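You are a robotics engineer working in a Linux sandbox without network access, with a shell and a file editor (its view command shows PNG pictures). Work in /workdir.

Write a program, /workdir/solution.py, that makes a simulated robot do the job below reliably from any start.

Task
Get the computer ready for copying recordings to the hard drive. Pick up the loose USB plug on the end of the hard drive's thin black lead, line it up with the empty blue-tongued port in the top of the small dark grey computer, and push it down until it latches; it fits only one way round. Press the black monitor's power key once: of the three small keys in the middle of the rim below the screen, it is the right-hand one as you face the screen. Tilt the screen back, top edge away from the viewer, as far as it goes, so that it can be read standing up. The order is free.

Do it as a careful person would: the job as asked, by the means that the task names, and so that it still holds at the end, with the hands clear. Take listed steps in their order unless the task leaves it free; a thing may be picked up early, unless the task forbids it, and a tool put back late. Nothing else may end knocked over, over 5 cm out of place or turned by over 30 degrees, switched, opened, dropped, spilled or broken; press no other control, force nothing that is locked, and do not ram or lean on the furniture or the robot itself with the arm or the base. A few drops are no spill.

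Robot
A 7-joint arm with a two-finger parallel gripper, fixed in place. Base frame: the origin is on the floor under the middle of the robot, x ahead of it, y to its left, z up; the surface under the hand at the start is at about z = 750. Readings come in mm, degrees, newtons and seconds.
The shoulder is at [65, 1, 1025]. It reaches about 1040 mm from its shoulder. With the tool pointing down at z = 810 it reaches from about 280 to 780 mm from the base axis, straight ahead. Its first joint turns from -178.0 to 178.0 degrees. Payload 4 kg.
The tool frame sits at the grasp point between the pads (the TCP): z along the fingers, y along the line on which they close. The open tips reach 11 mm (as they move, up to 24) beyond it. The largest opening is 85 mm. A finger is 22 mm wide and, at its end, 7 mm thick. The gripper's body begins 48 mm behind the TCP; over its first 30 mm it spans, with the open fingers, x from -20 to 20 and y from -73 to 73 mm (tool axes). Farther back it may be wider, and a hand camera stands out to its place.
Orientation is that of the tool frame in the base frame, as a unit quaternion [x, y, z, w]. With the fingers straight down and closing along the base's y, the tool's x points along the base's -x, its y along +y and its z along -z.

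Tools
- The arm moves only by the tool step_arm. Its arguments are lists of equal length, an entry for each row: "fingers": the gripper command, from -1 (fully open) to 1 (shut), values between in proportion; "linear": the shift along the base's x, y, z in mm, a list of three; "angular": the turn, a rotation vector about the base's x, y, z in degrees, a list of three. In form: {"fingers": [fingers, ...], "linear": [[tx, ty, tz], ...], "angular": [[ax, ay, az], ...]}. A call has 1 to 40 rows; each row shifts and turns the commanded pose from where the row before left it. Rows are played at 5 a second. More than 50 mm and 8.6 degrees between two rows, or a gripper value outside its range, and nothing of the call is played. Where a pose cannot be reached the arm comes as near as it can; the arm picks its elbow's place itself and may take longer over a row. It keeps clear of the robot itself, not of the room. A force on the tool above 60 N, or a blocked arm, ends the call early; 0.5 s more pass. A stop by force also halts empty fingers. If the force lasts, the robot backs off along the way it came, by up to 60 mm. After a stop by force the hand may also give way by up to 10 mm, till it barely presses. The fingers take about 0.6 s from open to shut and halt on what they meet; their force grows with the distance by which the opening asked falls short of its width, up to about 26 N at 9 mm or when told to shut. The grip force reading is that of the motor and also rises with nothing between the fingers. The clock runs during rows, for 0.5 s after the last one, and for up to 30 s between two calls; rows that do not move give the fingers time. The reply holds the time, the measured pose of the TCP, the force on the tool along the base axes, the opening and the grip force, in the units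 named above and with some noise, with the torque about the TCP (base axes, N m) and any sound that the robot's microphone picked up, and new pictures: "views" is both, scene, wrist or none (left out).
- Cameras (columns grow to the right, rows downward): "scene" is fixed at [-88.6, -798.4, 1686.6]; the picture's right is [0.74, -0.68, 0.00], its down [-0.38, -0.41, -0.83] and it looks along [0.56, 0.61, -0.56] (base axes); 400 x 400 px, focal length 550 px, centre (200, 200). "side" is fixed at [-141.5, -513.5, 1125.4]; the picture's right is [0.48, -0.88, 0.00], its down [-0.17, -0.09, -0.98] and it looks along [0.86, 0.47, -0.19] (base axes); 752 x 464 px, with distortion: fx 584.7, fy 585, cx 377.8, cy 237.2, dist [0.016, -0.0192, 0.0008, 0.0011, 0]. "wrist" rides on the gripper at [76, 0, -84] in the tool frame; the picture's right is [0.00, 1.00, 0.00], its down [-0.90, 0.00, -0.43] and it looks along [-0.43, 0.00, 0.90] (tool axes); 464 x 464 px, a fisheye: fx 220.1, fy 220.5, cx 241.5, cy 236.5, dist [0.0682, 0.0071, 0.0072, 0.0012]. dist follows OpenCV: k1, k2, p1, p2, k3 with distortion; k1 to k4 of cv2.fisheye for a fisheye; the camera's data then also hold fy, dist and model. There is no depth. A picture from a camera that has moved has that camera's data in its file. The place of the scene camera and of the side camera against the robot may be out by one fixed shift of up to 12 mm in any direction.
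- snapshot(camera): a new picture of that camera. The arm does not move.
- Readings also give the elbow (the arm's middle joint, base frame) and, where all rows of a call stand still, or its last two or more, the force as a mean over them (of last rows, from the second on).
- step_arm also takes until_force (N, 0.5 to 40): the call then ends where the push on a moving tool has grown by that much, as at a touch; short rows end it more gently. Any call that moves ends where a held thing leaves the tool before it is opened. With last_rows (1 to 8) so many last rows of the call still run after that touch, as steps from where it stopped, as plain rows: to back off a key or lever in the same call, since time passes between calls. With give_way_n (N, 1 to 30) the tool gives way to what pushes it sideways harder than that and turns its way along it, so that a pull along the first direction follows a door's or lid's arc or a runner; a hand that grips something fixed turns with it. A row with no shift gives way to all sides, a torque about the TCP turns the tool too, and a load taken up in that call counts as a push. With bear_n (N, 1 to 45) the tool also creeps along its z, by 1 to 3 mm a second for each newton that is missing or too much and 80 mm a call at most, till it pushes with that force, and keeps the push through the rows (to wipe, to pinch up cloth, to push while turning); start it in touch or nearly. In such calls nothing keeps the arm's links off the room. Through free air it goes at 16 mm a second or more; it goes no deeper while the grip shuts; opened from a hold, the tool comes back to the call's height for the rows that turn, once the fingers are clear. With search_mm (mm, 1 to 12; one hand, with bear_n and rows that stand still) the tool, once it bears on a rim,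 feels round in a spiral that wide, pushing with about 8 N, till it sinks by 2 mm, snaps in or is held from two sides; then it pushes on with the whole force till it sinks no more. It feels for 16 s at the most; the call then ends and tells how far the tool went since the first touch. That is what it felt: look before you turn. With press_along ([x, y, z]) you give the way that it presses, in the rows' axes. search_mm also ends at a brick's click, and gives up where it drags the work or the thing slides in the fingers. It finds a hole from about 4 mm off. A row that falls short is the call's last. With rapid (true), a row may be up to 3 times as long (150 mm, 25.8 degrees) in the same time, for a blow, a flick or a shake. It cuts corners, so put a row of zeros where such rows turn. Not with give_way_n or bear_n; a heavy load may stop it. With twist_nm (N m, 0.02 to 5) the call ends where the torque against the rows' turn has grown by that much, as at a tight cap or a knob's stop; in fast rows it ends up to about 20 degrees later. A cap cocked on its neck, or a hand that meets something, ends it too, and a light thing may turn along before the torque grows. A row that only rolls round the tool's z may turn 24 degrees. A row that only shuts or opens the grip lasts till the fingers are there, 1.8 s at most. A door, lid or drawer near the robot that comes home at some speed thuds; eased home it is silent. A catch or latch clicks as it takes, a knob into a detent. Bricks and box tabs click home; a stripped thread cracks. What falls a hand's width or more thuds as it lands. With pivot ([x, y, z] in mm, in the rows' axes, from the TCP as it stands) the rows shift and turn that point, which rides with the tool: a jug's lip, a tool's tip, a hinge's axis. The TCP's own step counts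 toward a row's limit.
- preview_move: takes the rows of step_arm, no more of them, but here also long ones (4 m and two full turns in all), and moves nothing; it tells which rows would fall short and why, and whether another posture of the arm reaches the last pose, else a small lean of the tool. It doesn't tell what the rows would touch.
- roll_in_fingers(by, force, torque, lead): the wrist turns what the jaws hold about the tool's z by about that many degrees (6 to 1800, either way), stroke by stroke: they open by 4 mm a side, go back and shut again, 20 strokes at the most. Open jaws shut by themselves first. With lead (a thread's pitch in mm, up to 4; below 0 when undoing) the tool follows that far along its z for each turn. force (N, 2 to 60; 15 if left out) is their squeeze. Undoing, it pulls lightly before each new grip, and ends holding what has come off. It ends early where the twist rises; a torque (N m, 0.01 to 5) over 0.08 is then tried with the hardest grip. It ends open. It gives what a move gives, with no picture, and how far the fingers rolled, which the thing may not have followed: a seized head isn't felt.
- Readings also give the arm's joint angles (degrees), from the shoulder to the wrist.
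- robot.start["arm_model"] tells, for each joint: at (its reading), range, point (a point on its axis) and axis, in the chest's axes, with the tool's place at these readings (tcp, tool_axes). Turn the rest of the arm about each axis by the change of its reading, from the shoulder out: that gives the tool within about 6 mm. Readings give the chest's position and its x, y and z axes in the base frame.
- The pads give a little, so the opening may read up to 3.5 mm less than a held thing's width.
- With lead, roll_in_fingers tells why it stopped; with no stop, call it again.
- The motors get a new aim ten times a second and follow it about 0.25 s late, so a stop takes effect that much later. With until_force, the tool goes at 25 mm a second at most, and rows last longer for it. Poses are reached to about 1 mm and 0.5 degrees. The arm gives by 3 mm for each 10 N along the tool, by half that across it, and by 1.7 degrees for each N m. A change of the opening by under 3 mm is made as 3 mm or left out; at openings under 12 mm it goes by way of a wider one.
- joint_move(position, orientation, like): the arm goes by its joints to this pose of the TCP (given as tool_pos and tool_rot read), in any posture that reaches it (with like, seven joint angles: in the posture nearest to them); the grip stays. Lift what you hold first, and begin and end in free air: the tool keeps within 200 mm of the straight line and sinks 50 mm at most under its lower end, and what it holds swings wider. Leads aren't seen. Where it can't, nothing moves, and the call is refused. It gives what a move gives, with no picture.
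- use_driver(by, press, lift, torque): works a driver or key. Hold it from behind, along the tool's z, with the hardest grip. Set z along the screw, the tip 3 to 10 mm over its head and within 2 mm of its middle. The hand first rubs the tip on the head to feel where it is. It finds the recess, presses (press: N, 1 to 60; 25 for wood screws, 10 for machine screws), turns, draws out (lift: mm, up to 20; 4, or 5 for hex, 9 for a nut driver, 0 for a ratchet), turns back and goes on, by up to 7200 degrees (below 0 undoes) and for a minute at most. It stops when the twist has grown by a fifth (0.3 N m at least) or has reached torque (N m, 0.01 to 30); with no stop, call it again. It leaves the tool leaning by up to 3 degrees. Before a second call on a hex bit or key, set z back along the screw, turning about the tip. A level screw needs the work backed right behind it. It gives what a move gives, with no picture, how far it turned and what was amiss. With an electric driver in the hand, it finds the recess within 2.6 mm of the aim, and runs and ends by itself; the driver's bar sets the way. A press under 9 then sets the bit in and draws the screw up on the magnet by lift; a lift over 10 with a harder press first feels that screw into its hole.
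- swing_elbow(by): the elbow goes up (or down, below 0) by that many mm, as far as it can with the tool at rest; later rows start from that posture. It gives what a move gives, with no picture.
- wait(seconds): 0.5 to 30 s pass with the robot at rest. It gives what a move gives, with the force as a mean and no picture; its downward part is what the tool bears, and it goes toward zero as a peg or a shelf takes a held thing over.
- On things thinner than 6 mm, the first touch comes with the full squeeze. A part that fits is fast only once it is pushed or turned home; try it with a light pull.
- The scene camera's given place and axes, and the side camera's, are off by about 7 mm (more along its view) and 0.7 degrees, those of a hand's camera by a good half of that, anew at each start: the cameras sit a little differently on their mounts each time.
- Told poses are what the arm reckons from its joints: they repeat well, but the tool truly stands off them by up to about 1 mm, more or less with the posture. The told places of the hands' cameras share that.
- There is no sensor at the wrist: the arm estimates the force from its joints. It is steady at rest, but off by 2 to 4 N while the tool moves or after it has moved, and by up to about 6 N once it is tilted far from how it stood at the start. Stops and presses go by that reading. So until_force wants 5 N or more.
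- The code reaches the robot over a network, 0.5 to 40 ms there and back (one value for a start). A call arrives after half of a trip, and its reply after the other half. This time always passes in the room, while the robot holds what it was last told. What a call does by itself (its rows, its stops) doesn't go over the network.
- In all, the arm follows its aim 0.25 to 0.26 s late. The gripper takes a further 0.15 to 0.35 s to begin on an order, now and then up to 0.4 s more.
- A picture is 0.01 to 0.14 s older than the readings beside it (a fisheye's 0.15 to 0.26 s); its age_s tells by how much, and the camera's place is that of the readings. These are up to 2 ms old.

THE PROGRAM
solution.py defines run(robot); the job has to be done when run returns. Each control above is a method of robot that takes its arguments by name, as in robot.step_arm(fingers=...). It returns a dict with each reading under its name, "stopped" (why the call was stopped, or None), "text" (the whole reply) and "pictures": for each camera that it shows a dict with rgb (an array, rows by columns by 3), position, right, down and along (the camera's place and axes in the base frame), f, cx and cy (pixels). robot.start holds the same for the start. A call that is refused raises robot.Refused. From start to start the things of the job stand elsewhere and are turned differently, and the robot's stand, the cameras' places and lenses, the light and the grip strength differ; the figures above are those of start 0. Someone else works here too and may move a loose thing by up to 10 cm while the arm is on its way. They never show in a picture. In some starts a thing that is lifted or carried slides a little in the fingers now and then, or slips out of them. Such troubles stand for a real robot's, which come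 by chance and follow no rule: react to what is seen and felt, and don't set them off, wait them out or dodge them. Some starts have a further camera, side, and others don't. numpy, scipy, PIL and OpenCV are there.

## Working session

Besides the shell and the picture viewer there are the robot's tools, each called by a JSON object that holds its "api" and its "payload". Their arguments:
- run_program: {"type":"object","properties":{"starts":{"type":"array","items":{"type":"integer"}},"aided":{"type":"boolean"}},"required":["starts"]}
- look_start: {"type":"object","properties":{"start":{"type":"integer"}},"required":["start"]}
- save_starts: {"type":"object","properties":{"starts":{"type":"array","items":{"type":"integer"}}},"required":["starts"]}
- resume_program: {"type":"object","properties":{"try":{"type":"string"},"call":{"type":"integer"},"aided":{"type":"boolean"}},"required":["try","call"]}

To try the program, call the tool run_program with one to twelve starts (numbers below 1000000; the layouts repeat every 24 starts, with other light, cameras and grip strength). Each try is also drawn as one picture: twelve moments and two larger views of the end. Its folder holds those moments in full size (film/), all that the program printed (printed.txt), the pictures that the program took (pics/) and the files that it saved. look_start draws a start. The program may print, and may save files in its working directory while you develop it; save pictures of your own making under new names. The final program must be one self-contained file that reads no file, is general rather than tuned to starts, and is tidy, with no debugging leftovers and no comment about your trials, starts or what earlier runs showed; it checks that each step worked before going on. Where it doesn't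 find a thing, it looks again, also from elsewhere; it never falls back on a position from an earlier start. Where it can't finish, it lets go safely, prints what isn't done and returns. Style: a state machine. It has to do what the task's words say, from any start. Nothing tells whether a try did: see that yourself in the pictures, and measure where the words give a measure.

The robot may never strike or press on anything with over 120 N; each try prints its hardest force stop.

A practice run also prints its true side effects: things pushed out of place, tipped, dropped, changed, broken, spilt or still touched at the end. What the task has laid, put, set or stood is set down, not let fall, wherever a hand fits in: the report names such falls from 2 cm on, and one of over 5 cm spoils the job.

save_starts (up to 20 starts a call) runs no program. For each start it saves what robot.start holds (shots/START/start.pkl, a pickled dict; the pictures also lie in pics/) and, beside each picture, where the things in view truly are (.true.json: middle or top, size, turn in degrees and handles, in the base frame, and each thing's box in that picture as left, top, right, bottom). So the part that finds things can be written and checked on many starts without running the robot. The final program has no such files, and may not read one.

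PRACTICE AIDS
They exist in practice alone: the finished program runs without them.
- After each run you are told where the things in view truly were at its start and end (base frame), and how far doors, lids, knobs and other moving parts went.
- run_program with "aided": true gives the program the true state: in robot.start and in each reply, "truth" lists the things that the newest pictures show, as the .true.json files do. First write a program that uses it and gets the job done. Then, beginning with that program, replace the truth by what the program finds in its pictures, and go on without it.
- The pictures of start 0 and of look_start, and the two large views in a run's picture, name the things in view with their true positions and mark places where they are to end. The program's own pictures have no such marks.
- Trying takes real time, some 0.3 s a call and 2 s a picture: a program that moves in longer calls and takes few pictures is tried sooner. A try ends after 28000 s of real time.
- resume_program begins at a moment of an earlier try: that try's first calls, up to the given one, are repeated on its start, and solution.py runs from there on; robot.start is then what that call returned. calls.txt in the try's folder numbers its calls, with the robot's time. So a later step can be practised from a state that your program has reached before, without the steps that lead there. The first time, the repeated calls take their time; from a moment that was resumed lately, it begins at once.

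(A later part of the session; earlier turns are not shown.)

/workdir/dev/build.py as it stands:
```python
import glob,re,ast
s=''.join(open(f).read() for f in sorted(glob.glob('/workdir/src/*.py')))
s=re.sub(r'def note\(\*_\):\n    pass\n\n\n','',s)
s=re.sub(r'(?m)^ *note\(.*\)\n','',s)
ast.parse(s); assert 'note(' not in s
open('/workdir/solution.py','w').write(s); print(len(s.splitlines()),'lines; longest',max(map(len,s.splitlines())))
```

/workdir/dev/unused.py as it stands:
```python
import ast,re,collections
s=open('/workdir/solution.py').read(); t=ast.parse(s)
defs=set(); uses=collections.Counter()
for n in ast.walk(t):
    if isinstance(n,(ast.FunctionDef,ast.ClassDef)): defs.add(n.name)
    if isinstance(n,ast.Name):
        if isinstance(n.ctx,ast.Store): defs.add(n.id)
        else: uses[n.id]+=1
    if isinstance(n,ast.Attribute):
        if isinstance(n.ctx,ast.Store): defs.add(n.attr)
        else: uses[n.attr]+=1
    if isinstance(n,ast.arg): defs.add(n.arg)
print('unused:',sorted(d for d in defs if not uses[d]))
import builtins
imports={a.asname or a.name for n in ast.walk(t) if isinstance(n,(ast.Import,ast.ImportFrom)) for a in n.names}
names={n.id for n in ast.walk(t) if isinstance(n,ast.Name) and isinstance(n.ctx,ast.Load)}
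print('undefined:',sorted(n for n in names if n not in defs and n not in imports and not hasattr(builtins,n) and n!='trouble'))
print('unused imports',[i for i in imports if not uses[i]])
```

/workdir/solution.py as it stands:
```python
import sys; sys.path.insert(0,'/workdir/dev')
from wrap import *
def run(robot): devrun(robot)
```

```bash
cd /workdir && python3 dev/unused.py; python3 dev/build.py && wc -l solution.py && cat solution.py | sed -n 1,420p
```

```text
unused: ['run']
undefined: ['devrun']
unused imports ['*']
1221 lines; longest 120
1221 solution.py
"""Plugs the hard drive into the computer, presses the monitor's power key and tilts the screen back.

Everything is found with the hand camera. The plug is first laid on a bare spot and gripped anew, so that it
points down when the hand reaches out to the port; the last millimetres to the port are felt, not seen.
Lengths are in mm, angles in degrees and forces in N.
"""
import collections
import contextlib
import itertools

import cv2
import numpy as np
from scipy import ndimage
from scipy.optimize import least_squares
from scipy.spatial.transform import Rotation

UP = np.array([0.0, 0.0, 1.0])
DESK = 750.0


# ---------------------------------------------------------------- geometry

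def unit(v):
    v = np.asarray(v, float)
    return v / np.linalg.norm(v)


def level(v):
    """The horizontal part of a vector."""
    return np.asarray(v, float) * [1, 1, 0]


def heading(deg):
    return np.array([np.cos(np.radians(deg)), np.sin(np.radians(deg)), 0.0])


def azimuth(v):
    return np.degrees(np.arctan2(v[1], v[0]))


def wrap(deg):
    return (deg + 180) % 360 - 180


def turn(axis, deg):
    return Rotation.from_rotvec(unit(axis) * np.radians(deg)).as_matrix()


def frame(z, x):
    """Tool axes (as columns) with the fingers along z and the camera on the side x."""
    z = unit(z)
    x = unit(np.asarray(x, float) - z * np.dot(x, z))
    return np.column_stack([x, np.cross(z, x), z])


def leaning(az, lean):
    """Tool axes that point down, raised by `lean` degrees toward `az`, with the camera on top."""
    return turn(heading(az - 90), lean) @ frame(-UP, heading(az))


def corners(*spans):
    return np.array(list(itertools.product(*spans)), float)


# ---------------------------------------------------------------- cameras

# Corner points (tool frame) of what the hand camera sees of an open finger, and of the palm.
FINGER_OUTLINES = [corners((-12, 12), (41, 53), (13, -28)),
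                   np.vstack([corners((20,), (36, 76), (-26,)), corners((20,), (4, 90), (-80,))])]
PALM_OUTLINE = corners((22,), (-45, 45), (-66, -95))


class View:
    """A picture of the hand's fisheye, with the tool's pose and the camera's mount on the tool."""

    def __init__(self, picture, tcp, tool, mount):
        self.picture, self.rgb = picture, picture["rgb"]
        self.focal = np.array([picture["f"], picture["fy"]])
        self.centre = np.array([picture["cx"], picture["cy"]]) - 0.5
        self.dist = picture["dist"]
        self.tcp, self.tool = tcp, tool
        self.position, self.axes = tcp + tool @ mount[0], tool @ mount[1]

    def clear(self):
        """1 where the picture shows the room, 0 on the lens's rim and on the open hand."""
        mask = np.zeros(self.rgb.shape[:2], np.float32)
        cv2.circle(mask, np.rint(self.centre).astype(int).tolist(), int(1.15 * self.focal[0]), 1, -1)
        for outline in [PALM_OUTLINE] + [o * [1, side, 1] for o in FINGER_OUTLINES for side in (-1, 1)]:
            hull = cv2.convexHull(np.rint(self.project(self.tcp + outline @ self.tool.T)).astype(np.int32))
            cv2.fillConvexPoly(mask, hull, 0)
        return cv2.erode(mask, np.ones((7, 7)), borderValue=0)

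    def project(self, points):
        q = (np.asarray(points, float) - self.position) @ self.axes
        r = np.hypot(q[..., 0], q[..., 1]) + 1e-9
        a = np.arctan2(r, q[..., 2])
        k, s = self.dist, a * a
        bent = a * (1 + s * (k[0] + s * (k[1] + s * (k[2] + s * k[3]))))
        return self.centre + self.focal * q[..., :2] * (bent / r)[..., None]

    def sample(self, image, points):
        """The values of an image of this view at an array (rows, columns, 3) of points."""
        uv = self.project(points).astype(np.float32)
        return cv2.remap(image, uv[..., 0], uv[..., 1], cv2.INTER_LINEAR)

    def pixel_size(self, point):
        return np.linalg.norm(point - self.position) / self.focal[0]


def plane_grid(centre, half, step, ex=(1, 0, 0), ey=(0, 1, 0)):
    """Points of a square patch; columns run along ex and rows along ey."""
    n = int(round(half / step))
    s = np.arange(-n, n + 1) * step
    return centre + s[None, :, None] * np.asarray(ex) + s[:, None, None] * np.asarray(ey)


def blur(image, sigma):
    return cv2.GaussianBlur(image, (0, 0), sigma)


# ---------------------------------------------------------------- the arm and its camera

class Trouble(Exception):
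    """A step did not work out as it should."""


class Unreachable(Trouble):
    """There is no free way to a pose; the arm has not moved."""


# The hand camera's nominal mount, and four holes in the open fingers' links (tool frame).
MOUNT = np.array([76.0, 0.0, -84.0])
MOUNT_AXES = turn([0, 1, 0], -25.5) @ np.array([[0, -1, 0], [1, 0, 0], [0, 0, 1.0]])
LINK_HOLES = np.array([[18, -29.95, -54], [18, -24.2, -60.65], [18, 29.95, -54], [18, 24.2, -60.65]])


def mounting(error):
    """The camera's place and axes in the tool frame, given its shift (mm) and turn (degrees)."""
    return MOUNT + error[:3], MOUNT_AXES @ Rotation.from_rotvec(np.radians(error[3:])).as_matrix()


def mount_error(picture):
    """How far the camera sits off its nominal mount, from where it sees the holes."""
    def holes(error, shifts=0):
        return View(picture, np.zeros(3), np.eye(3), mounting(error)).project(LINK_HOLES - shifts)

    grey = np.log(picture["rgb"].astype(np.float32).mean(2) + 8)
    dark = blur(grey, 4.5) - blur(grey, 1.8)
    across = np.arange(-14, 14.1, 0.7)
    uv = holes(np.zeros(6), (corners(across, across, np.arange(-24, 24.1, 1.5)) @ MOUNT_AXES.T)[:, None])
    depth = ndimage.map_coordinates(dark, [uv[..., 1], uv[..., 0]], order=1)
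    seen = []
    for u, v in np.rint(uv[(np.minimum(depth, 0.15).sum(1) + depth.min(1)).argmax()]).astype(int):
        row, col = np.unravel_index(dark[v - 4:v + 5, u - 4:u + 5].argmax(), (9, 9))
        u, v = u + col - 4, v + row - 4
        seen.append([u + summit(dark[v, u - 1:u + 2]), v + summit(dark[v - 1:v + 2, u])])
    return least_squares(lambda e: np.r_[(holes(e) - seen).ravel() / 0.4, e[3:] / 0.25], np.zeros(6)).x


def summit(three):
    """Where the parabola through three neighbouring values peaks, counted from the middle one."""
    a, b, c = three
    return float(np.clip(0.5 * (a - c) / min(a - 2 * b + c, -1e-9), -1, 1))


class Arm:
    """Moves to absolute poses and keeps the latest readings."""

    def __init__(self, robot):
        self.robot, self.reply, self.fingers = robot, robot.start, -1.0
        self.mount, self.heard = mounting(np.zeros(6)), ""
        self.planner = Planner(robot.start)
        self.aim = self.position, self.axes

    @property
    def position(self):
        return np.array(self.reply["tool_pos"], float)

    @property
    def axes(self):
        return Rotation.from_quat(self.reply["tool_rot"]).as_matrix()

    @property
    def joints(self):
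        return np.array(self.reply["joint angles"], float)

    @property
    def force(self):
        return np.array(self.reply["contact_force"], float)

    @property
    def opening(self):
        return self.reply["opening"]

    def rows(self, linear, angular, **options):
        self.reply = self.robot.step_arm(
            fingers=[self.fingers] * len(linear), linear=np.asarray(linear).tolist(),
            angular=np.asarray(angular).tolist(), **options)
        self.heard += "".join(line for line in self.reply["text"].splitlines() if line.startswith("heard"))
        position, axes = self.aim
        for spin in Rotation.from_rotvec(np.radians(angular)).as_matrix():
            axes = spin @ axes
        self.aim = position + np.sum(linear, 0), axes
        if self.reply["stopped"] or "bear_n" in options or np.linalg.norm(self.aim[0] - self.position) > 8:
            self.aim = self.position, self.axes
        return self.reply["stopped"]

    def hold(self, count, **options):
        return self.rows(np.zeros((count, 3)), np.zeros((count, 3)), **options)

    def move(self, position=None, axes=None, step=35.0, **options):
        """A straight move; returns why it was stopped, or None."""
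        self.aim = (self.aim[0] + self.position) / 2, self.axes
        shift = np.zeros(3) if position is None else position - self.aim[0]
        spin = np.zeros(3) if axes is None else np.degrees(
            Rotation.from_matrix(axes @ self.aim[1].T).as_rotvec())
        count = int(max(np.linalg.norm(shift) / step, np.linalg.norm(spin) / 6)) + 1
        for done in range(0, count, 40):
            n = min(40, count - done)
            if self.rows([shift / count] * n, [spin / count] * n, **options):
                break
        return self.reply["stopped"]

    def go(self, position, axes=None, step=35.0):
        """A move through free air that has to arrive."""
        for _ in range(3):
            if self.move(position, axes, step):
                raise Trouble(self.reply["stopped"])
            if np.linalg.norm(position - self.position) < 1.5:
                return
            self.aim = self.position, self.axes
        if np.linalg.norm(position - self.position) > 5:
            raise Trouble("a pose is out of reach")

    def follow(self, route, position, axes):
        """Goes by the joints along a list of postures, the last of which reaches the given pose."""
        stops = []
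        for a, b in zip(route, route[1:]):
            stops += list(np.linspace(a, b, int(np.abs(b - a).max() / 60) + 2)[1:])
        for joints in stops:
            place, turned = (position, axes) if joints is stops[-1] else self.planner.forward(joints)[:2]
            self.reply = self.robot.joint_move(
                position=place.tolist(), like=joints.tolist(),
                orientation=Rotation.from_matrix(turned).as_quat().tolist())
            self.aim = self.position, self.axes
            if self.reply["stopped"] or np.linalg.norm(self.force) > 25:
                raise Trouble("the arm has met something on its way")

    def travel(self, position, axes, room=10):
        """Goes to a pose on a way that keeps clear of the known obstacles."""
        for goal in self.planner.postures(position, axes, self.joints, room):
            route = self.planner.route(self.joints, goal)
            if route:
                with contextlib.suppress(self.robot.Refused):
                    return self.follow(route, position, axes)
        raise Unreachable("no free way to a pose")

    def grip(self, opening, count=5):
        self.fingers = 1 - 2 * opening / 85
        return self.hold(count)

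    def look(self):
        self.hold(3, views="wrist")
        return View(self.reply["pictures"]["wrist"], self.position, self.axes, self.mount)


# ---------------------------------------------------------------- postures and clearance

# Balls (tool frame, radius) that cover the wrist, the gripper and the camera.
HAND_BALLS = np.array([[0, 0, -250, 50], [0, 0, -190, 48], [0, 0, -135, 46], [0, 0, -90, 42],
                       [60, 28, -160, 30], [60, -28, -160, 30], [80, 0, -90, 24], [-46, 0, -128, 26],
                       [0, 54, -48, 26], [0, -54, -48, 26], [0, 46, -4, 18], [0, -46, -4, 18],
                       [0, 0, 10, 16]], float)


class Box:
    """An upright obstacle."""

    def __init__(self, centre, yaw, size):
        self.centre, self.half = np.asarray(centre, float), np.asarray(size) / 2
        self.axes = turn(UP, yaw)

    def distance(self, points):
        beyond = np.abs((points - self.centre) @ self.axes) - self.half
        return np.linalg.norm(np.maximum(beyond, 0), axis=-1)


class Planner:
    """Finds postures of the arm, and ways between them, that keep clear of the known obstacles."""

    def __init__(self, start):
        model, chest = start["arm_model"], np.array(start["chest position"])
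        self.zero, self.limits = np.array(model["at"]), np.array(model["range"])
        self.pivots = np.array(model["point"]) + chest
        self.hinges = np.array([unit(a) for a in model["axis"]])
        self.tcp, self.tool = np.array(model["tcp"]) + chest, np.array(model["tool_axes"]).T
        self.obstacles = {}

    def forward(self, joints):
        """The TCP, the tool's axes, and a point on and the direction of each joint's axis."""
        turns = Rotation.from_rotvec(self.hinges * np.radians(joints - self.zero)[:, None]).as_matrix()
        spin, shift, pivots, hinges = np.eye(3), np.zeros(3), [], []
        for pivot, hinge, local in zip(self.pivots, self.hinges, turns):
            pivots.append(spin @ pivot + shift)
            hinges.append(spin @ hinge)
            shift, spin = shift + spin @ (pivot - local @ pivot), spin @ local
        return spin @ self.tcp + shift, spin @ self.tool, np.array(pivots), np.array(hinges)

    def solve(self, position, axes, seed):
        """The posture near `seed`, with the same third joint, that reaches a pose; or None."""
        joints, free = np.array(seed, float), [0, 1, 3, 4, 5, 6]
        for _ in range(40):
            tcp, tool, pivots, hinges = self.forward(joints)
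            error = np.r_[(position - tcp) / 300, cv2.Rodrigues(axes @ tool.T)[0].ravel()]
            if np.linalg.norm(error) < 2e-3:
                joints = (joints + 180) % 360 - 180
                return joints if self.slack(joints) > 0 else None
            jacobian = np.vstack([np.cross(hinges, tcp - pivots).T / 300, hinges.T])[:, free]
            change = jacobian.T @ np.linalg.solve(jacobian @ jacobian.T + 1e-3 * np.eye(6), error)
            joints[free] += np.degrees(change) * min(1, 0.5 / np.abs(change).max())
        return None

    def slack(self, joints):
        """Degrees left to the nearest joint limit; a straight elbow, or one swung far back, counts as one."""
        return min((joints - self.limits[:, 0]).min(), (self.limits[:, 1] - joints).min(),
                   joints[3] - 12, joints[1] + 30)

    def clearance(self, joints):
        tcp, tool, pivots, _ = self.forward(joints)
        links = np.vstack([np.linspace(pivots[1], pivots[3], 7)[3:], np.linspace(pivots[3], pivots[5], 6)])
        centres = np.vstack([links, tcp + HAND_BALLS[:, :3] @ tool.T])
        radii = np.r_[np.full(len(links), 55.0), HAND_BALLS[:, 3]]
        gaps = [(box.distance(centres) - radii).min() for box in self.obstacles.values()]
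        return min(gaps + [(centres[:, 2] - radii - DESK - 15).min()])

    def postures(self, position, axes, near, room=10):
        """Postures for a pose, the roomiest and nearest to `near` first."""
        found = []
        swing = azimuth(position - 310 * axes[:, 2] - self.pivots[1])
        for third, bend in itertools.product((0, -20, 20, -45, 45), (60, -40)):
            joints = self.solve(position, axes, [swing + third / 2, 35, third, 100, 0, bend, 0])
            if joints is None or any(np.abs(joints - other).max() < 3 for _, other in found):
                continue
            if self.clearance(joints) > room:
                cost = (abs(third) + 0.1 * np.abs(joints - near).sum() + 2 * max(20 - abs(joints[5]), 0)
                        + max(abs(joints[4]) - 80, 0)
                        + 4 * max(25 - self.slack(joints), 0) + 2 * max(40 - self.clearance(joints), 0))
                found.append((cost, joints))
        return [joints for _, joints in sorted(found, key=lambda f: f[0])]

    def is_free(self, a, b):
        count = int(np.abs(b - a).max() / 4) + 2
        steps = np.arange(count)
        needed = np.minimum(self.clearance(a) - 3 + 2 * steps, self.clearance(b) - 3 + 2 * steps[::-1])
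        return all(self.clearance(joints) >= min(gap, 45) for joints, gap in zip(np.linspace(a, b, count), needed))

    def detours(self, joints):
        """Ways out of a posture: none, straight back, up, and up to high above the table."""
        tcp, tool = self.forward(joints)[:2]
        back = self.solve(tcp - 90 * tool[:, 2] + 30 * UP, tool, joints)
        raised = self.solve(tcp + 150 * UP - 60 * unit(level(tcp)), tool, joints)
        high = np.array([joints[0], -8, 0, 78, 0, 85, 0])
        ways = [[], [back], [raised], [high], [back, high], [raised, high]]
        return [way for way in ways if all(via is not None for via in way)
                and all(self.is_free(a, b) for a, b in zip([joints] + way, way))]

    def route(self, a, b):
        """The shortest free list of postures from a to b that was found; or None."""
        if self.is_free(a, b):
            return [a, b]
        pairs = [([a] + out, into[::-1] + [b]) for out in self.detours(a) for into in self.detours(b)]
        for first, second in sorted(pairs, key=lambda p: np.abs(np.diff(p[0] + p[1], axis=0)).sum()):
            if self.is_free(first[-1], second[0]):
                return first + second
        return None


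# ---------------------------------------------------------------- finding the monitor and the computer

MONITOR_TOP, MONITOR_SIZE = DESK + 365, (21.0, 446.0)
COMPUTER_TOP, COMPUTER_SIZE = DESK + 130, (161.0, 210.0)


def tones(view):
    """Log brightness, and how much redder than green, of each pixel."""
    rgb = np.log(view.rgb.astype(np.float32) + 12)
    return np.dstack([rgb.mean(2), blur(rgb[..., 0] - rgb[..., 1], 0.7)])


def edge_field(views, grid):
    """Edges that the views agree on in a level patch, as (cos, sin) of twice their normal's angle."""
    total, seen = 0, 0.7
    for view in views:
        patch = blur(view.sample(blur(tones(view), 0.8), grid), 0.7) * [1, 2]
        clear = view.sample(view.clear(), grid)
        down, across = np.gradient(patch, axis=(0, 1))
        doubled = ((across + 1j * down) ** 2).sum(2)
        total, seen = total + clear * doubled / (np.abs(doubled) + 0.03 ** 2), seen + clear
    return np.dstack([(total / seen).real, (total / seen).imag]).astype(np.float32)


def spun(image, yaw):
    """A square patch resampled so that its columns run along `yaw`."""
    middle = (len(image) - 1) / 2
    return cv2.warpAffine(image, cv2.getRotationMatrix2D((middle, middle), float(yaw), 1), image.shape[:2])


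def shifted(image, right, down):
    """At each pixel, the value that lies so far from it."""
    return cv2.warpAffine(image, np.float32([[1, 0, -right], [0, 1, -down]]), image.shape[::-1])


def find_top(views, centre, reach, size, yaws, step=3.0):
    """The clearest level rectangle of a size within `reach` of `centre`: its score, middle and yaw."""
    half = reach + np.hypot(*size) / 2
    field = edge_field(views, plane_grid(centre, half, step))
    (depth, width), best = np.array(size) / step, (-np.inf, centre, 0.0)
    for yaw in yaws:
        facing = spun(field, yaw) @ heading(2 * yaw)[:2].astype(np.float32)
        thirds = cv2.blur(facing, (1, int(width / 6) * 2 + 1))
```

```bash
cd /workdir && sed -n 420,830p solution.py
```

```text
        thirds = cv2.blur(facing, (1, int(width / 6) * 2 + 1))
        ends = cv2.blur(-facing, (int(depth / 2) * 2 - 1, 1))
        sides = [shifted(thirds, s * depth / 2, k * width / 3) for s in (-1, 1) for k in (-1, 0, 1)]
        sides += [shifted(ends, 0, s * width / 2) for s in (-1, 1)]
        score = np.mean(np.log(np.maximum(sides, 0) + 0.15), 0)
        grid = plane_grid(centre, half, step, heading(yaw), heading(yaw + 90))
        score[np.linalg.norm(grid - centre, axis=2) > reach] = -np.inf
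        if score.max() > best[0]:
            best = score.max(), grid.reshape(-1, 3)[score.argmax()], yaw
    return np.exp(best[0]) - 0.15, best[1], best[2]


def draw_marks(marks, step):
    """A patch of bright and dark bars, each given by its middle, size and tone; and its own middle."""
    marks = np.array(marks, float)
    low, high = (marks[:, :2] - marks[:, 2:4] / 2).min(0) - 4, (marks[:, :2] + marks[:, 2:4] / 2).max(0) + 4
    middle = (low + high) / 2
    xs, ys = (m + step * np.arange(-n, n + 1) for m, n in zip(middle, ((high - low) / 2 / step).astype(int)))
    patch = sum(tone * np.outer(np.clip((height / 2 - np.abs(ys - y)) / step + 0.5, 0, 1),
                                np.clip((width / 2 - np.abs(xs - x)) / step + 0.5, 0, 1))
                for x, y, width, height, tone in marks)
    return patch.astype(np.float32), middle


def find_marks(view, marks, origin, ex, ey, reach, step):
    """Where a pattern of marks lies in a plane: the match (up to 1) and the pattern's origin."""
    pattern, middle = draw_marks(marks, step)
    rows, columns = np.array(pattern.shape) // 2 + int(reach / step)
    grid = (origin + (middle[0] + step * np.arange(-columns, columns + 1))[None, :, None] * ex
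            + (middle[1] + step * np.arange(-rows, rows + 1))[:, None, None] * ey)
    red = view.sample(np.log(view.rgb[..., 0].astype(np.float32) + 12), grid)
    softness, broad = max(0.6 * view.pixel_size(origin) / step, 0.6), 8 / step
    patch = np.tanh((blur(red, 0.6) - blur(red, broad)) / 0.5)
    match = cv2.matchTemplate(patch, blur(pattern, softness) - blur(pattern, broad), cv2.TM_CCOEFF_NORMED)
    row, col = np.add(np.unravel_index(match[1:-1, 1:-1].argmax(), np.subtract(match.shape, 2)), 1)
    across = col + summit(match[row, col - 1:col + 2]) - int(reach / step)
    down = row + summit(match[row - 1:row + 2, col]) - int(reach / step)
    return match[row, col], origin + step * (across * ex + down * ey)


# Marks on the computer's top, from the port: x along the port, y toward the vents.
PORT_MARKS = [(0, 0, 12.6, 5.1, -1), (0.3, -10.1, 13.6, 5.2, 0.7)]
TOP_MARKS = PORT_MARKS + [(66.3, -0.5, 13, 13, 0.5)] + [(25.3, 51.5 + 8.9 * k, 118, 3, -0.6) for k in range(12)]
PORT_FROM_MIDDLE = np.array([-25.3, -70.0, 0.0])


def find_port(view, port, yaws, reach, marks=TOP_MARKS, step=1.0):
    """The best match of the marks near `port`: its score, the port's middle and the computer's yaw."""
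    return max((find_marks(view, marks, port, heading(yaw), heading(yaw + 90), reach, step) + (yaw,)
                for yaw in yaws), key=lambda found: found[0])


KEY_HEIGHT, LAMP_HEIGHT = DESK + 70, DESK + 75


def find_lamp(view, near, yaw, reach):
    """The standby lamp over the power key: a white spot in a red halo. None where none is lit."""
    grid = plane_grid(level(near) + LAMP_HEIGHT * UP, reach, 0.5, heading(yaw - 90), UP)
    red, green, _ = cv2.split(view.sample(view.rgb.astype(np.float32), grid))
    bright = blur(red, 3)
    spot = bright - np.max([shifted(bright, *step) for step in ((14, 0), (-14, 0), (0, 12))], 0)
    halo = shifted(blur(red - green, 5) - blur(red - green, 25), 0, 8)
    score = np.minimum(spot / 4, 2 * halo)[15:-15, 15:-15]
    row, col = np.add(np.unravel_index(score.argmax(), score.shape), 15)
    if score.max() < 15:
        return None
    around = np.s_[row - 8:row + 9, col - 8:col + 9]
    weight = np.maximum(bright[around] - 0.8 * bright[around].max(), 0)
    sight = np.average(grid[around], (0, 1), np.dstack([weight] * 3)) - view.position
    return view.position + sight * (LAMP_HEIGHT - view.position[2]) / sight[2]


# ---------------------------------------------------------------- finding the plug

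PLUG_MIDDLE = 22.0          # from the tip to the middle of the body
PLUG_WIDTH, PLUG_THICKNESS = 15.0, 8.0

# A plug on a level surface: the place under its body, its heading, and whether it lies on a broad face.
Plug = collections.namedtuple("Plug", "place yaw flat")


def plug_match(view, image, grid, step, flat):
    """For each place of a patch: how clearly a plug that points along the rows shows there."""
    (body, shell), margin = (7.5, 6.0) if flat else (4.0, 2.4), int(40 / step)
    grain = view.pixel_size(grid[len(grid) // 2, len(grid) // 2])
    patch = blur(view.sample(image, grid), max(0.5 * grain / step, 0.6))
    across, along = (g * max(grain, 1.0) / step for g in np.gradient(patch[..., :2], axis=(0, 1)))
    size = len(grid) - 2 * margin

    def mean(values, length, width, ahead, aside):
        box = cv2.blur(values, (int(length / step) // 2 * 2 + 1, int(width / step) // 2 * 2 + 1))
        shift = np.float32([[1, 0, -margin - (ahead + PLUG_MIDDLE) / step], [0, 1, -margin - aside / step]])
        return cv2.warpAffine(box, shift, (size, size))

    def grey_edge(inward):
        return np.hypot(inward[..., 0], 3 * np.maximum(inward[..., 1], 0))

    def bright_edge(inward):
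        return np.maximum(inward[..., 0], -0.3 * inward[..., 0])

    edges = [bright_edge(-mean(along, 0, 2 * shell - 1, 0, 0)),
             bright_edge(mean(along, 0, 2 * shell - 1, -12, 0)),
             grey_edge(mean(along, 0, 2 * body - 1, -33, 0))]
    for side in (-1, 1):
        edges += [grey_edge(-side * mean(across, 18, 0, -22.5, side * body)),
                  bright_edge(-side * mean(across, 9, 0, -6, side * shell)),
                  grey_edge(-side * mean(across, 9, 0, -39, side * 2.5))]
    rough = np.hypot(across[..., 0], along[..., 0])
    around = [mean(rough, 8, 20, 9, 0)] + [mean(rough, 36, 5, -18, s * (body + 11)) for s in (-1, 1)]
    metal, casing = mean(patch, 9, 3, -6, 0), [mean(patch, 8, 4, ahead, 0) for ahead in (-18, -28)]
    shine = metal[..., 0] - np.maximum(casing[0][..., 0], casing[1][..., 0])
    if flat:        # with its label on top, the casing is warmer than the metal and brighter than the lead
        label = np.minimum(*casing)
        shine = np.maximum(shine, np.minimum(3 * (label - metal)[..., 1], (label - mean(patch, 6, 2, -39, 0))[..., 0]))
    in_sight = np.minimum(metal[..., 2], casing[1][..., 2])
    return (np.mean(np.log(np.array(edges) + 0.01), 0) - np.log(np.mean(around, 0) + 0.02)
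            + 0.5 * np.log(np.clip(shine / 0.3, 0.05, 1)) + 3 * (in_sight - 1))


def best_plug(view, centre, reach, step, yaws, flat, ruled_out=()):
    image, margin, best = np.dstack([tones(view), view.clear()]), int(40 / step), (-np.inf, Plug(centre, 0.0, flat))
    top = (PLUG_THICKNESS if flat else PLUG_WIDTH) * UP
    for yaw in yaws:
        grid = plane_grid(centre + top, reach + margin * step, step, heading(yaw), heading(yaw + 90))
        score = plug_match(view, image, grid, step, flat).ravel()
        places = grid[margin:-margin, margin:-margin].reshape(-1, 3) - top
        for other in ruled_out:
            score[np.linalg.norm(places - other, axis=1) < 20] = -np.inf
        if score.max() > best[0]:
            best = score.max(), Plug(places[score.argmax()], yaw, flat)
    return best


def find_plug(view, centre, reach, ruled_out=()):
    """The best match on the level of `centre`: its score, and how the plug lies."""
    step, yaws = 1.5 if reach > 80 else 1.0, np.arange(0, 360, 10)
    rough = [best_plug(view, centre, reach, step, yaws, flat, ruled_out)[1] for flat in (False, True)]
    return max((best_plug(view, place, 3, 0.5, yaw + np.arange(-10, 11, 2), flat) for place, yaw, flat in rough),
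               key=lambda found: found[0])


def label_shows(view, plug):
    """How much more orange the plug's left side (a flat one's top) is than its casing and the desk at its ends."""
    orange = -np.diff(np.log(blur(view.rgb.astype(np.float32), 0.6) + 12), axis=2)
    ahead, left = heading(plug.yaw), heading(plug.yaw + 90)

    def tone(point):
        return view.sample(orange, point + np.linspace(-6, 6, 7)[None, :, None] * ahead).mean((0, 1))

    def contrast(place):
        face = place + (PLUG_THICKNESS * UP if plug.flat else 4 * left + PLUG_WIDTH / 2 * UP)
        casing = face - 16 * ahead if plug.flat else place + PLUG_WIDTH * UP - 2 * left
        return min(*(tone(face) - tone(casing)), *(np.mean(tone(face) - tone(face + s * ahead)) for s in (26, -24)))

    return max(contrast(plug.place + aside * left) for aside in range(-4, 5))


def plug_stands(view, port):
    """How much darker than the computer's top beside it the picture is where a plug in the port would end."""
    aside = unit(np.cross(port - view.position, UP))
    grid = port + np.arange(20, 30)[:, None, None] * UP + np.arange(-24, 25)[None, :, None] * aside
    profile = view.sample(tones(view)[..., 0], grid).mean(0)
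    return np.median(profile) - ndimage.uniform_filter1d(profile, 5)[20:29].min()


def clutter(view, places, radius):
    """For each place, the share of the desk round it that shows sharp edges or is out of sight."""
    sharp = np.hypot(*np.gradient(blur(tones(view)[..., 0], 1.2))) > 0.1
    busy = np.maximum(sharp, 0.3 * (1 - view.clear())).astype(np.float32)
    return np.array([view.sample(busy, plane_grid(place, radius, 2)).mean() for place in places])


# ---------------------------------------------------------------- the job

FINGERTIP = 24.5            # how far the shut fingers reach beyond the TCP
HIGH = DESK + 490           # a height of the TCP that clears everything on the desk
PRESS_DOWN = {"press_along": [0, 0, -1]}
EDGE_LEAN = 68              # the hand's lean at the port when it holds the plug by its faces
PORT_BIAS = 2.5             # the slanted look puts the port this much too far away
PRELOAD = 3.0               # how far below the computer's top the tip is aimed while it feels for the port
SWEEP_LINES = [(10, 0), (14, 1.1), (14, -1.1), (16, 0), (14, 2.2), (14, -2.2)]   # half length, offset to the side
KEY_RISE, KEY_STROKE = 2.3, 3.9     # how far the key stands out of the rim, and how far the finger aims beyond it
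TILT_TRAVEL = 51.5          # how far the screen's top edge moves from upright to its stop


class Job:
    """A state machine: each state is a method that does one step, checks it and returns the next state."""

    def __init__(self, robot):
        self.robot, self.arm = robot, Arm(robot)
        self.parts = {"the plug is not latched in its port": [self.find_port, 8],
                      "the power key is not pressed": [self.find_key, 3],
                      "the screen is not tilted back": [self.push_screen, 3]}
        self.part, self.surveys, self.layings = None, 0, 0
        self.screen = self.facing = self.face = self.key = self.key_view = self.corner = self.lamp_was_lit = None
        self.computer = self.port = self.port_yaw = self.port_axes = self.inward = self.by_width = None
        self.plug = self.hint = self.desk_view = self.spot = self.roll = self.tip = self.top = self.free_force = None
        self.trail, self.lines = [], []

    def run(self):
        state = self.next_part
        while state:
            try:
                state = state()
            except (Trouble, self.robot.Refused) as trouble:
                print(f"{state.__name__}: {trouble}")
                state = self.recover
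        for undone in self.parts:
            print("Not done:", undone)

    def next_part(self):
        self.part = next((part for part, (_, tries) in self.parts.items() if tries > 0), None)
        if self.part is None:
            return self.withdraw
        return self.survey if self.screen is None else self.parts[self.part][0]

    def finish_part(self):
        del self.parts[self.part]
        return self.next_part

    def recover(self):
        """Lays down what the hand still holds, gets clear, and counts a failed try."""
        arm = self.arm
        with contextlib.suppress(Trouble, self.robot.Refused):
            if self.trail and self.holds_plug():
                if arm.position[2] > COMPUTER_TOP and np.linalg.norm(level(arm.position - self.computer)) < 200:
                    arm.go(arm.position + 30 * UP, step=6)
                    arm.travel(*self.overview())
                for position, axes in self.trail[:0:-1]:
                    arm.go(position, axes, 20)
                self.lay_down(*self.trail[0])
        with contextlib.suppress(Trouble, self.robot.Refused):
            if self.trail:
                self.trail, self.hint = [], arm.position
            arm.grip(np.clip(arm.opening, 32, 85))
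            self.back_off()
        self.parts[self.part][1] -= 1
        return self.next_part

    def withdraw(self):
        with contextlib.suppress(Trouble, self.robot.Refused):
            az = azimuth(self.arm.position)
            self.arm.travel(400 * heading(az) + HIGH * UP, leaning(az, 10))

    def back_off(self):
        arm = self.arm
        if arm.position[2] < HIGH - 60:
            arm.go(arm.position - 55 * arm.axes[:, 2], step=12)
            arm.go(arm.position + 40 * UP)
        arm.grip(85)

    # ------------------------------------------------------------ looking round

    def look_at(self, point, *offsets):
        """A picture of a point, taken from the first of these offsets that the camera can safely get to."""
        for back, twist, lean, offset in itertools.product((0, 50, 100, 170), (0, 80, -80), (20, -5, 40), offsets):
            az, sight = azimuth(point) + twist, back * unit(level(point)) - offset
            axes = leaning(az, np.clip(lean + np.degrees(np.arctan2(sight @ heading(az), -sight[2])), -20, 70))
            with contextlib.suppress(Unreachable):
                self.arm.travel(point - sight - axes @ MOUNT, axes, room=35)
                return self.arm.look()
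        raise Unreachable("there is no room to look")

    def look_over_desk(self, azimuths, radius=540):
        views = []
        for az in azimuths:
            self.arm.travel(radius * heading(az) + HIGH * UP, leaning(az, 50))
            views.append(self.arm.look())
        return views

    def survey(self):
        """Looks over the desk from high up, calibrates the camera and finds the monitor and the computer."""
        arm, scene = self.arm, self.robot.start["pictures"]["scene"]
        if arm.position[2] > MONITOR_TOP:
            arm.move(level(arm.position) + HIGH * UP)
        sight = np.array(scene["along"])
        ahead = azimuth(scene["position"] + sight * (DESK + 100 - scene["position"][2]) / sight[2])
        spread = min(45 + 15 * self.surveys, 90)
        self.surveys += 1
        views = self.look_over_desk(ahead + np.arange(spread, -spread - 1, -30))
        arm.mount = mounting(np.median([mount_error(view.picture) for view in views], 0))
        views = [View(view.picture, view.tcp, view.tool, arm.mount) for view in views]
        middle, reach = 600 * heading(ahead), 400 + 5 * spread
        score, place, yaw = find_top(views, middle + COMPUTER_TOP * UP, reach, COMPUTER_SIZE, np.arange(0, 180, 3))
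        if score > 0.38:
            self.note_computer(place, yaw)
        self.find_monitor(views, middle, reach, np.arange(0, 180, 1.5))
        return self.next_part

    def note_computer(self, place, yaw):
        self.computer, self.port_yaw = place, yaw
        self.arm.planner.obstacles["computer"] = Box(place - 65 * UP, yaw, COMPUTER_SIZE + (130,))

    def find_monitor(self, views, near, reach, yaws):
        _, place, yaw = find_top(views, level(near) + MONITOR_TOP * UP, reach, MONITOR_SIZE, yaws)
        score, place, yaw = find_top(views, place, 12, MONITOR_SIZE, yaw + np.arange(-2, 2.1, 0.25), 1.5)
        if score < 0.33:
            self.screen = None
            raise Trouble("the monitor is not in sight")
        self.facing = yaw if heading(yaw) @ place > 0 else yaw + 180
        self.screen = level(place) - (MONITOR_SIZE[0] / 2 + 1) * heading(self.facing)
        self.arm.planner.obstacles["monitor"] = Box(
            self.screen + 75 * heading(self.facing) + (DESK + 183) * UP, self.facing, (150, MONITOR_SIZE[1], 366))

    def revisit_monitor(self):
        az = azimuth(self.screen)
        views = self.look_over_desk((az + 16, az - 14))
        self.find_monitor(views, self.screen, 130, self.facing + np.arange(-30, 30, 1.5))

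    # ------------------------------------------------------------ the port

    def overview(self):
        """A pose that has the computer's top in sight."""
        out = unit(level(self.computer))
        return self.computer + 150 * UP - 140 * out, leaning(azimuth(out), 48)

    def fit_port(self, view, yaws, reach):
        guesses = [find_port(view, self.computer + turn(UP, yaw) @ PORT_FROM_MIDDLE, yaw + np.arange(-4, 4.1, 1), reach)
                   for yaw in yaws]
        return max(guesses, key=lambda found: found[0])

    def find_port(self):
        """Finds the port, and the side from which the hand can bring the plug the right way round."""
        arm = self.arm
        if self.port is not None:
            return self.seek_plug
        if self.computer is None:
            self.screen = None
            raise Trouble("the computer is not in sight")
        arm.travel(*self.overview())
        score, port, yaw = self.fit_port(arm.look(), (self.port_yaw, self.port_yaw + 180), 50)
        if score < 0.65:
            self.computer = None
            raise Trouble("the computer's top is not where it was seen")
        self.note_computer(port - turn(UP, yaw) @ PORT_FROM_MIDDLE, yaw)
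        self.by_width = heading(yaw + 90) @ port > heading(yaw + 180) @ port
        self.inward = heading(yaw + (90 if self.by_width else 180))
        self.port_axes = leaning(azimuth(self.inward), 90 if self.by_width else EDGE_LEAN)
        close = port + 55 * UP - 22 * self.inward
        arm.travel(close + 30 * UP - 50 * self.inward, self.port_axes)
        arm.go(close)
        score, port, _ = find_port(arm.look(), port, [yaw], 8, PORT_MARKS, 0.25)
        arm.go(close + 30 * UP - 50 * self.inward)
        if score < 0.8:
            raise Trouble("the port does not show from close by")
        self.port = port - PORT_BIAS * self.inward
        return self.seek_plug

    # ------------------------------------------------------------ the plug on the desk

    def seek_plug(self):
        """Looks down on one stretch of the desk after the other, the likeliest first."""
        left, right = sorted((azimuth(self.screen), azimuth(self.computer)), reverse=True)
        places = [radius * heading(az) + DESK * UP for radius in (480, 700)
                  for az in np.arange(right - 25, left + 40, 10000 / radius)] + [self.computer]
        hint = 480 * heading((left + right) / 2) if self.hint is None else self.hint
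        places.sort(key=lambda place: np.linalg.norm(level(place - hint)))
        ruled_out = []
        for place in [level(hint) + DESK * UP] + places:
            if self.arm.planner.obstacles["monitor"].distance(place) < 30:
                continue
            with contextlib.suppress(Unreachable):
                view = self.look_at(place, 270 * UP + 170 * unit(level(place)) - 0.35 * level(place))
                for _ in range(3):
                    score, plug = find_plug(view, place, 100 if place is self.computer else 190, ruled_out)
                    if score < 1.15:
                        break
                    if self.confirm_plug(plug):
                        return self.choose_spot
                    ruled_out.append(plug.place)
        raise Trouble("the plug is not in sight")

    def confirm_plug(self, guess):
        """Whether a likeness of the plug is clear from closer by, has the label, or is new on the bare desk."""
        with contextlib.suppress(Unreachable):
            score, self.plug = find_plug(self.look_at(guess.place, 220 * UP, 280 * UP), guess.place, 25)
            if not 1.2 < score < 1.7:
                return score > 1.2
            view = self.look_for_label(self.plug)
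            score = max(score, find_plug(view, self.plug.place, 10)[0])
            is_new = self.desk_view is not None and clutter(self.desk_view, [self.plug.place], 25)[0] < 0.15
            has_label = label_shows(view, self.plug) > 0.1
            return has_label and not self.plug.flat or (has_label or is_new) and score > 1.45
        return False

    def look_for_label(self, plug):
        """A picture of a plug's left side, or of its top if it lies flat."""
        side = heading(plug.yaw + 90) * (0 if plug.flat else 0.5)
        return self.look_at(plug.place, 230 * (UP + side), 310 * (UP + side))

    def sees_label(self, plug):
        return label_shows(self.look_for_label(plug), plug) > 0.06

    def sight_plug(self, reach=45):
        """Finds the plug again from close by; tells whether it lies as it was thought to."""
        before = self.plug
        score, self.plug = find_plug(self.arm.look(), before.place, reach)
        self.hint = before.place
        if score < 1.15:
            raise Trouble("the plug is not where it was seen")
        return np.linalg.norm(self.plug.place - before.place) < 12 and abs(wrap(self.plug.yaw - before.yaw)) < 15

    def choose_spot(self):
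        """Picks a bare piece of desk, well away from the monitor, where the hand has room to take the plug."""
        if self.spot is None:
            side = np.sign(wrap(azimuth(self.computer) - azimuth(self.screen)))
            places = np.array([radius * heading(azimuth(self.screen) + side * az) + DESK * UP
                               for radius in (440, 480, 520) for az in range(30, 64, 3)])
            gaps = self.arm.planner.obstacles["monitor"].distance(places)
            self.desk_view = self.look_at(places[np.abs(gaps - 300).argmin()], 330 * UP)
            place = places[(clutter(self.desk_view, places, 80) + np.abs(gaps - 300) / 2000).argmin()]
```

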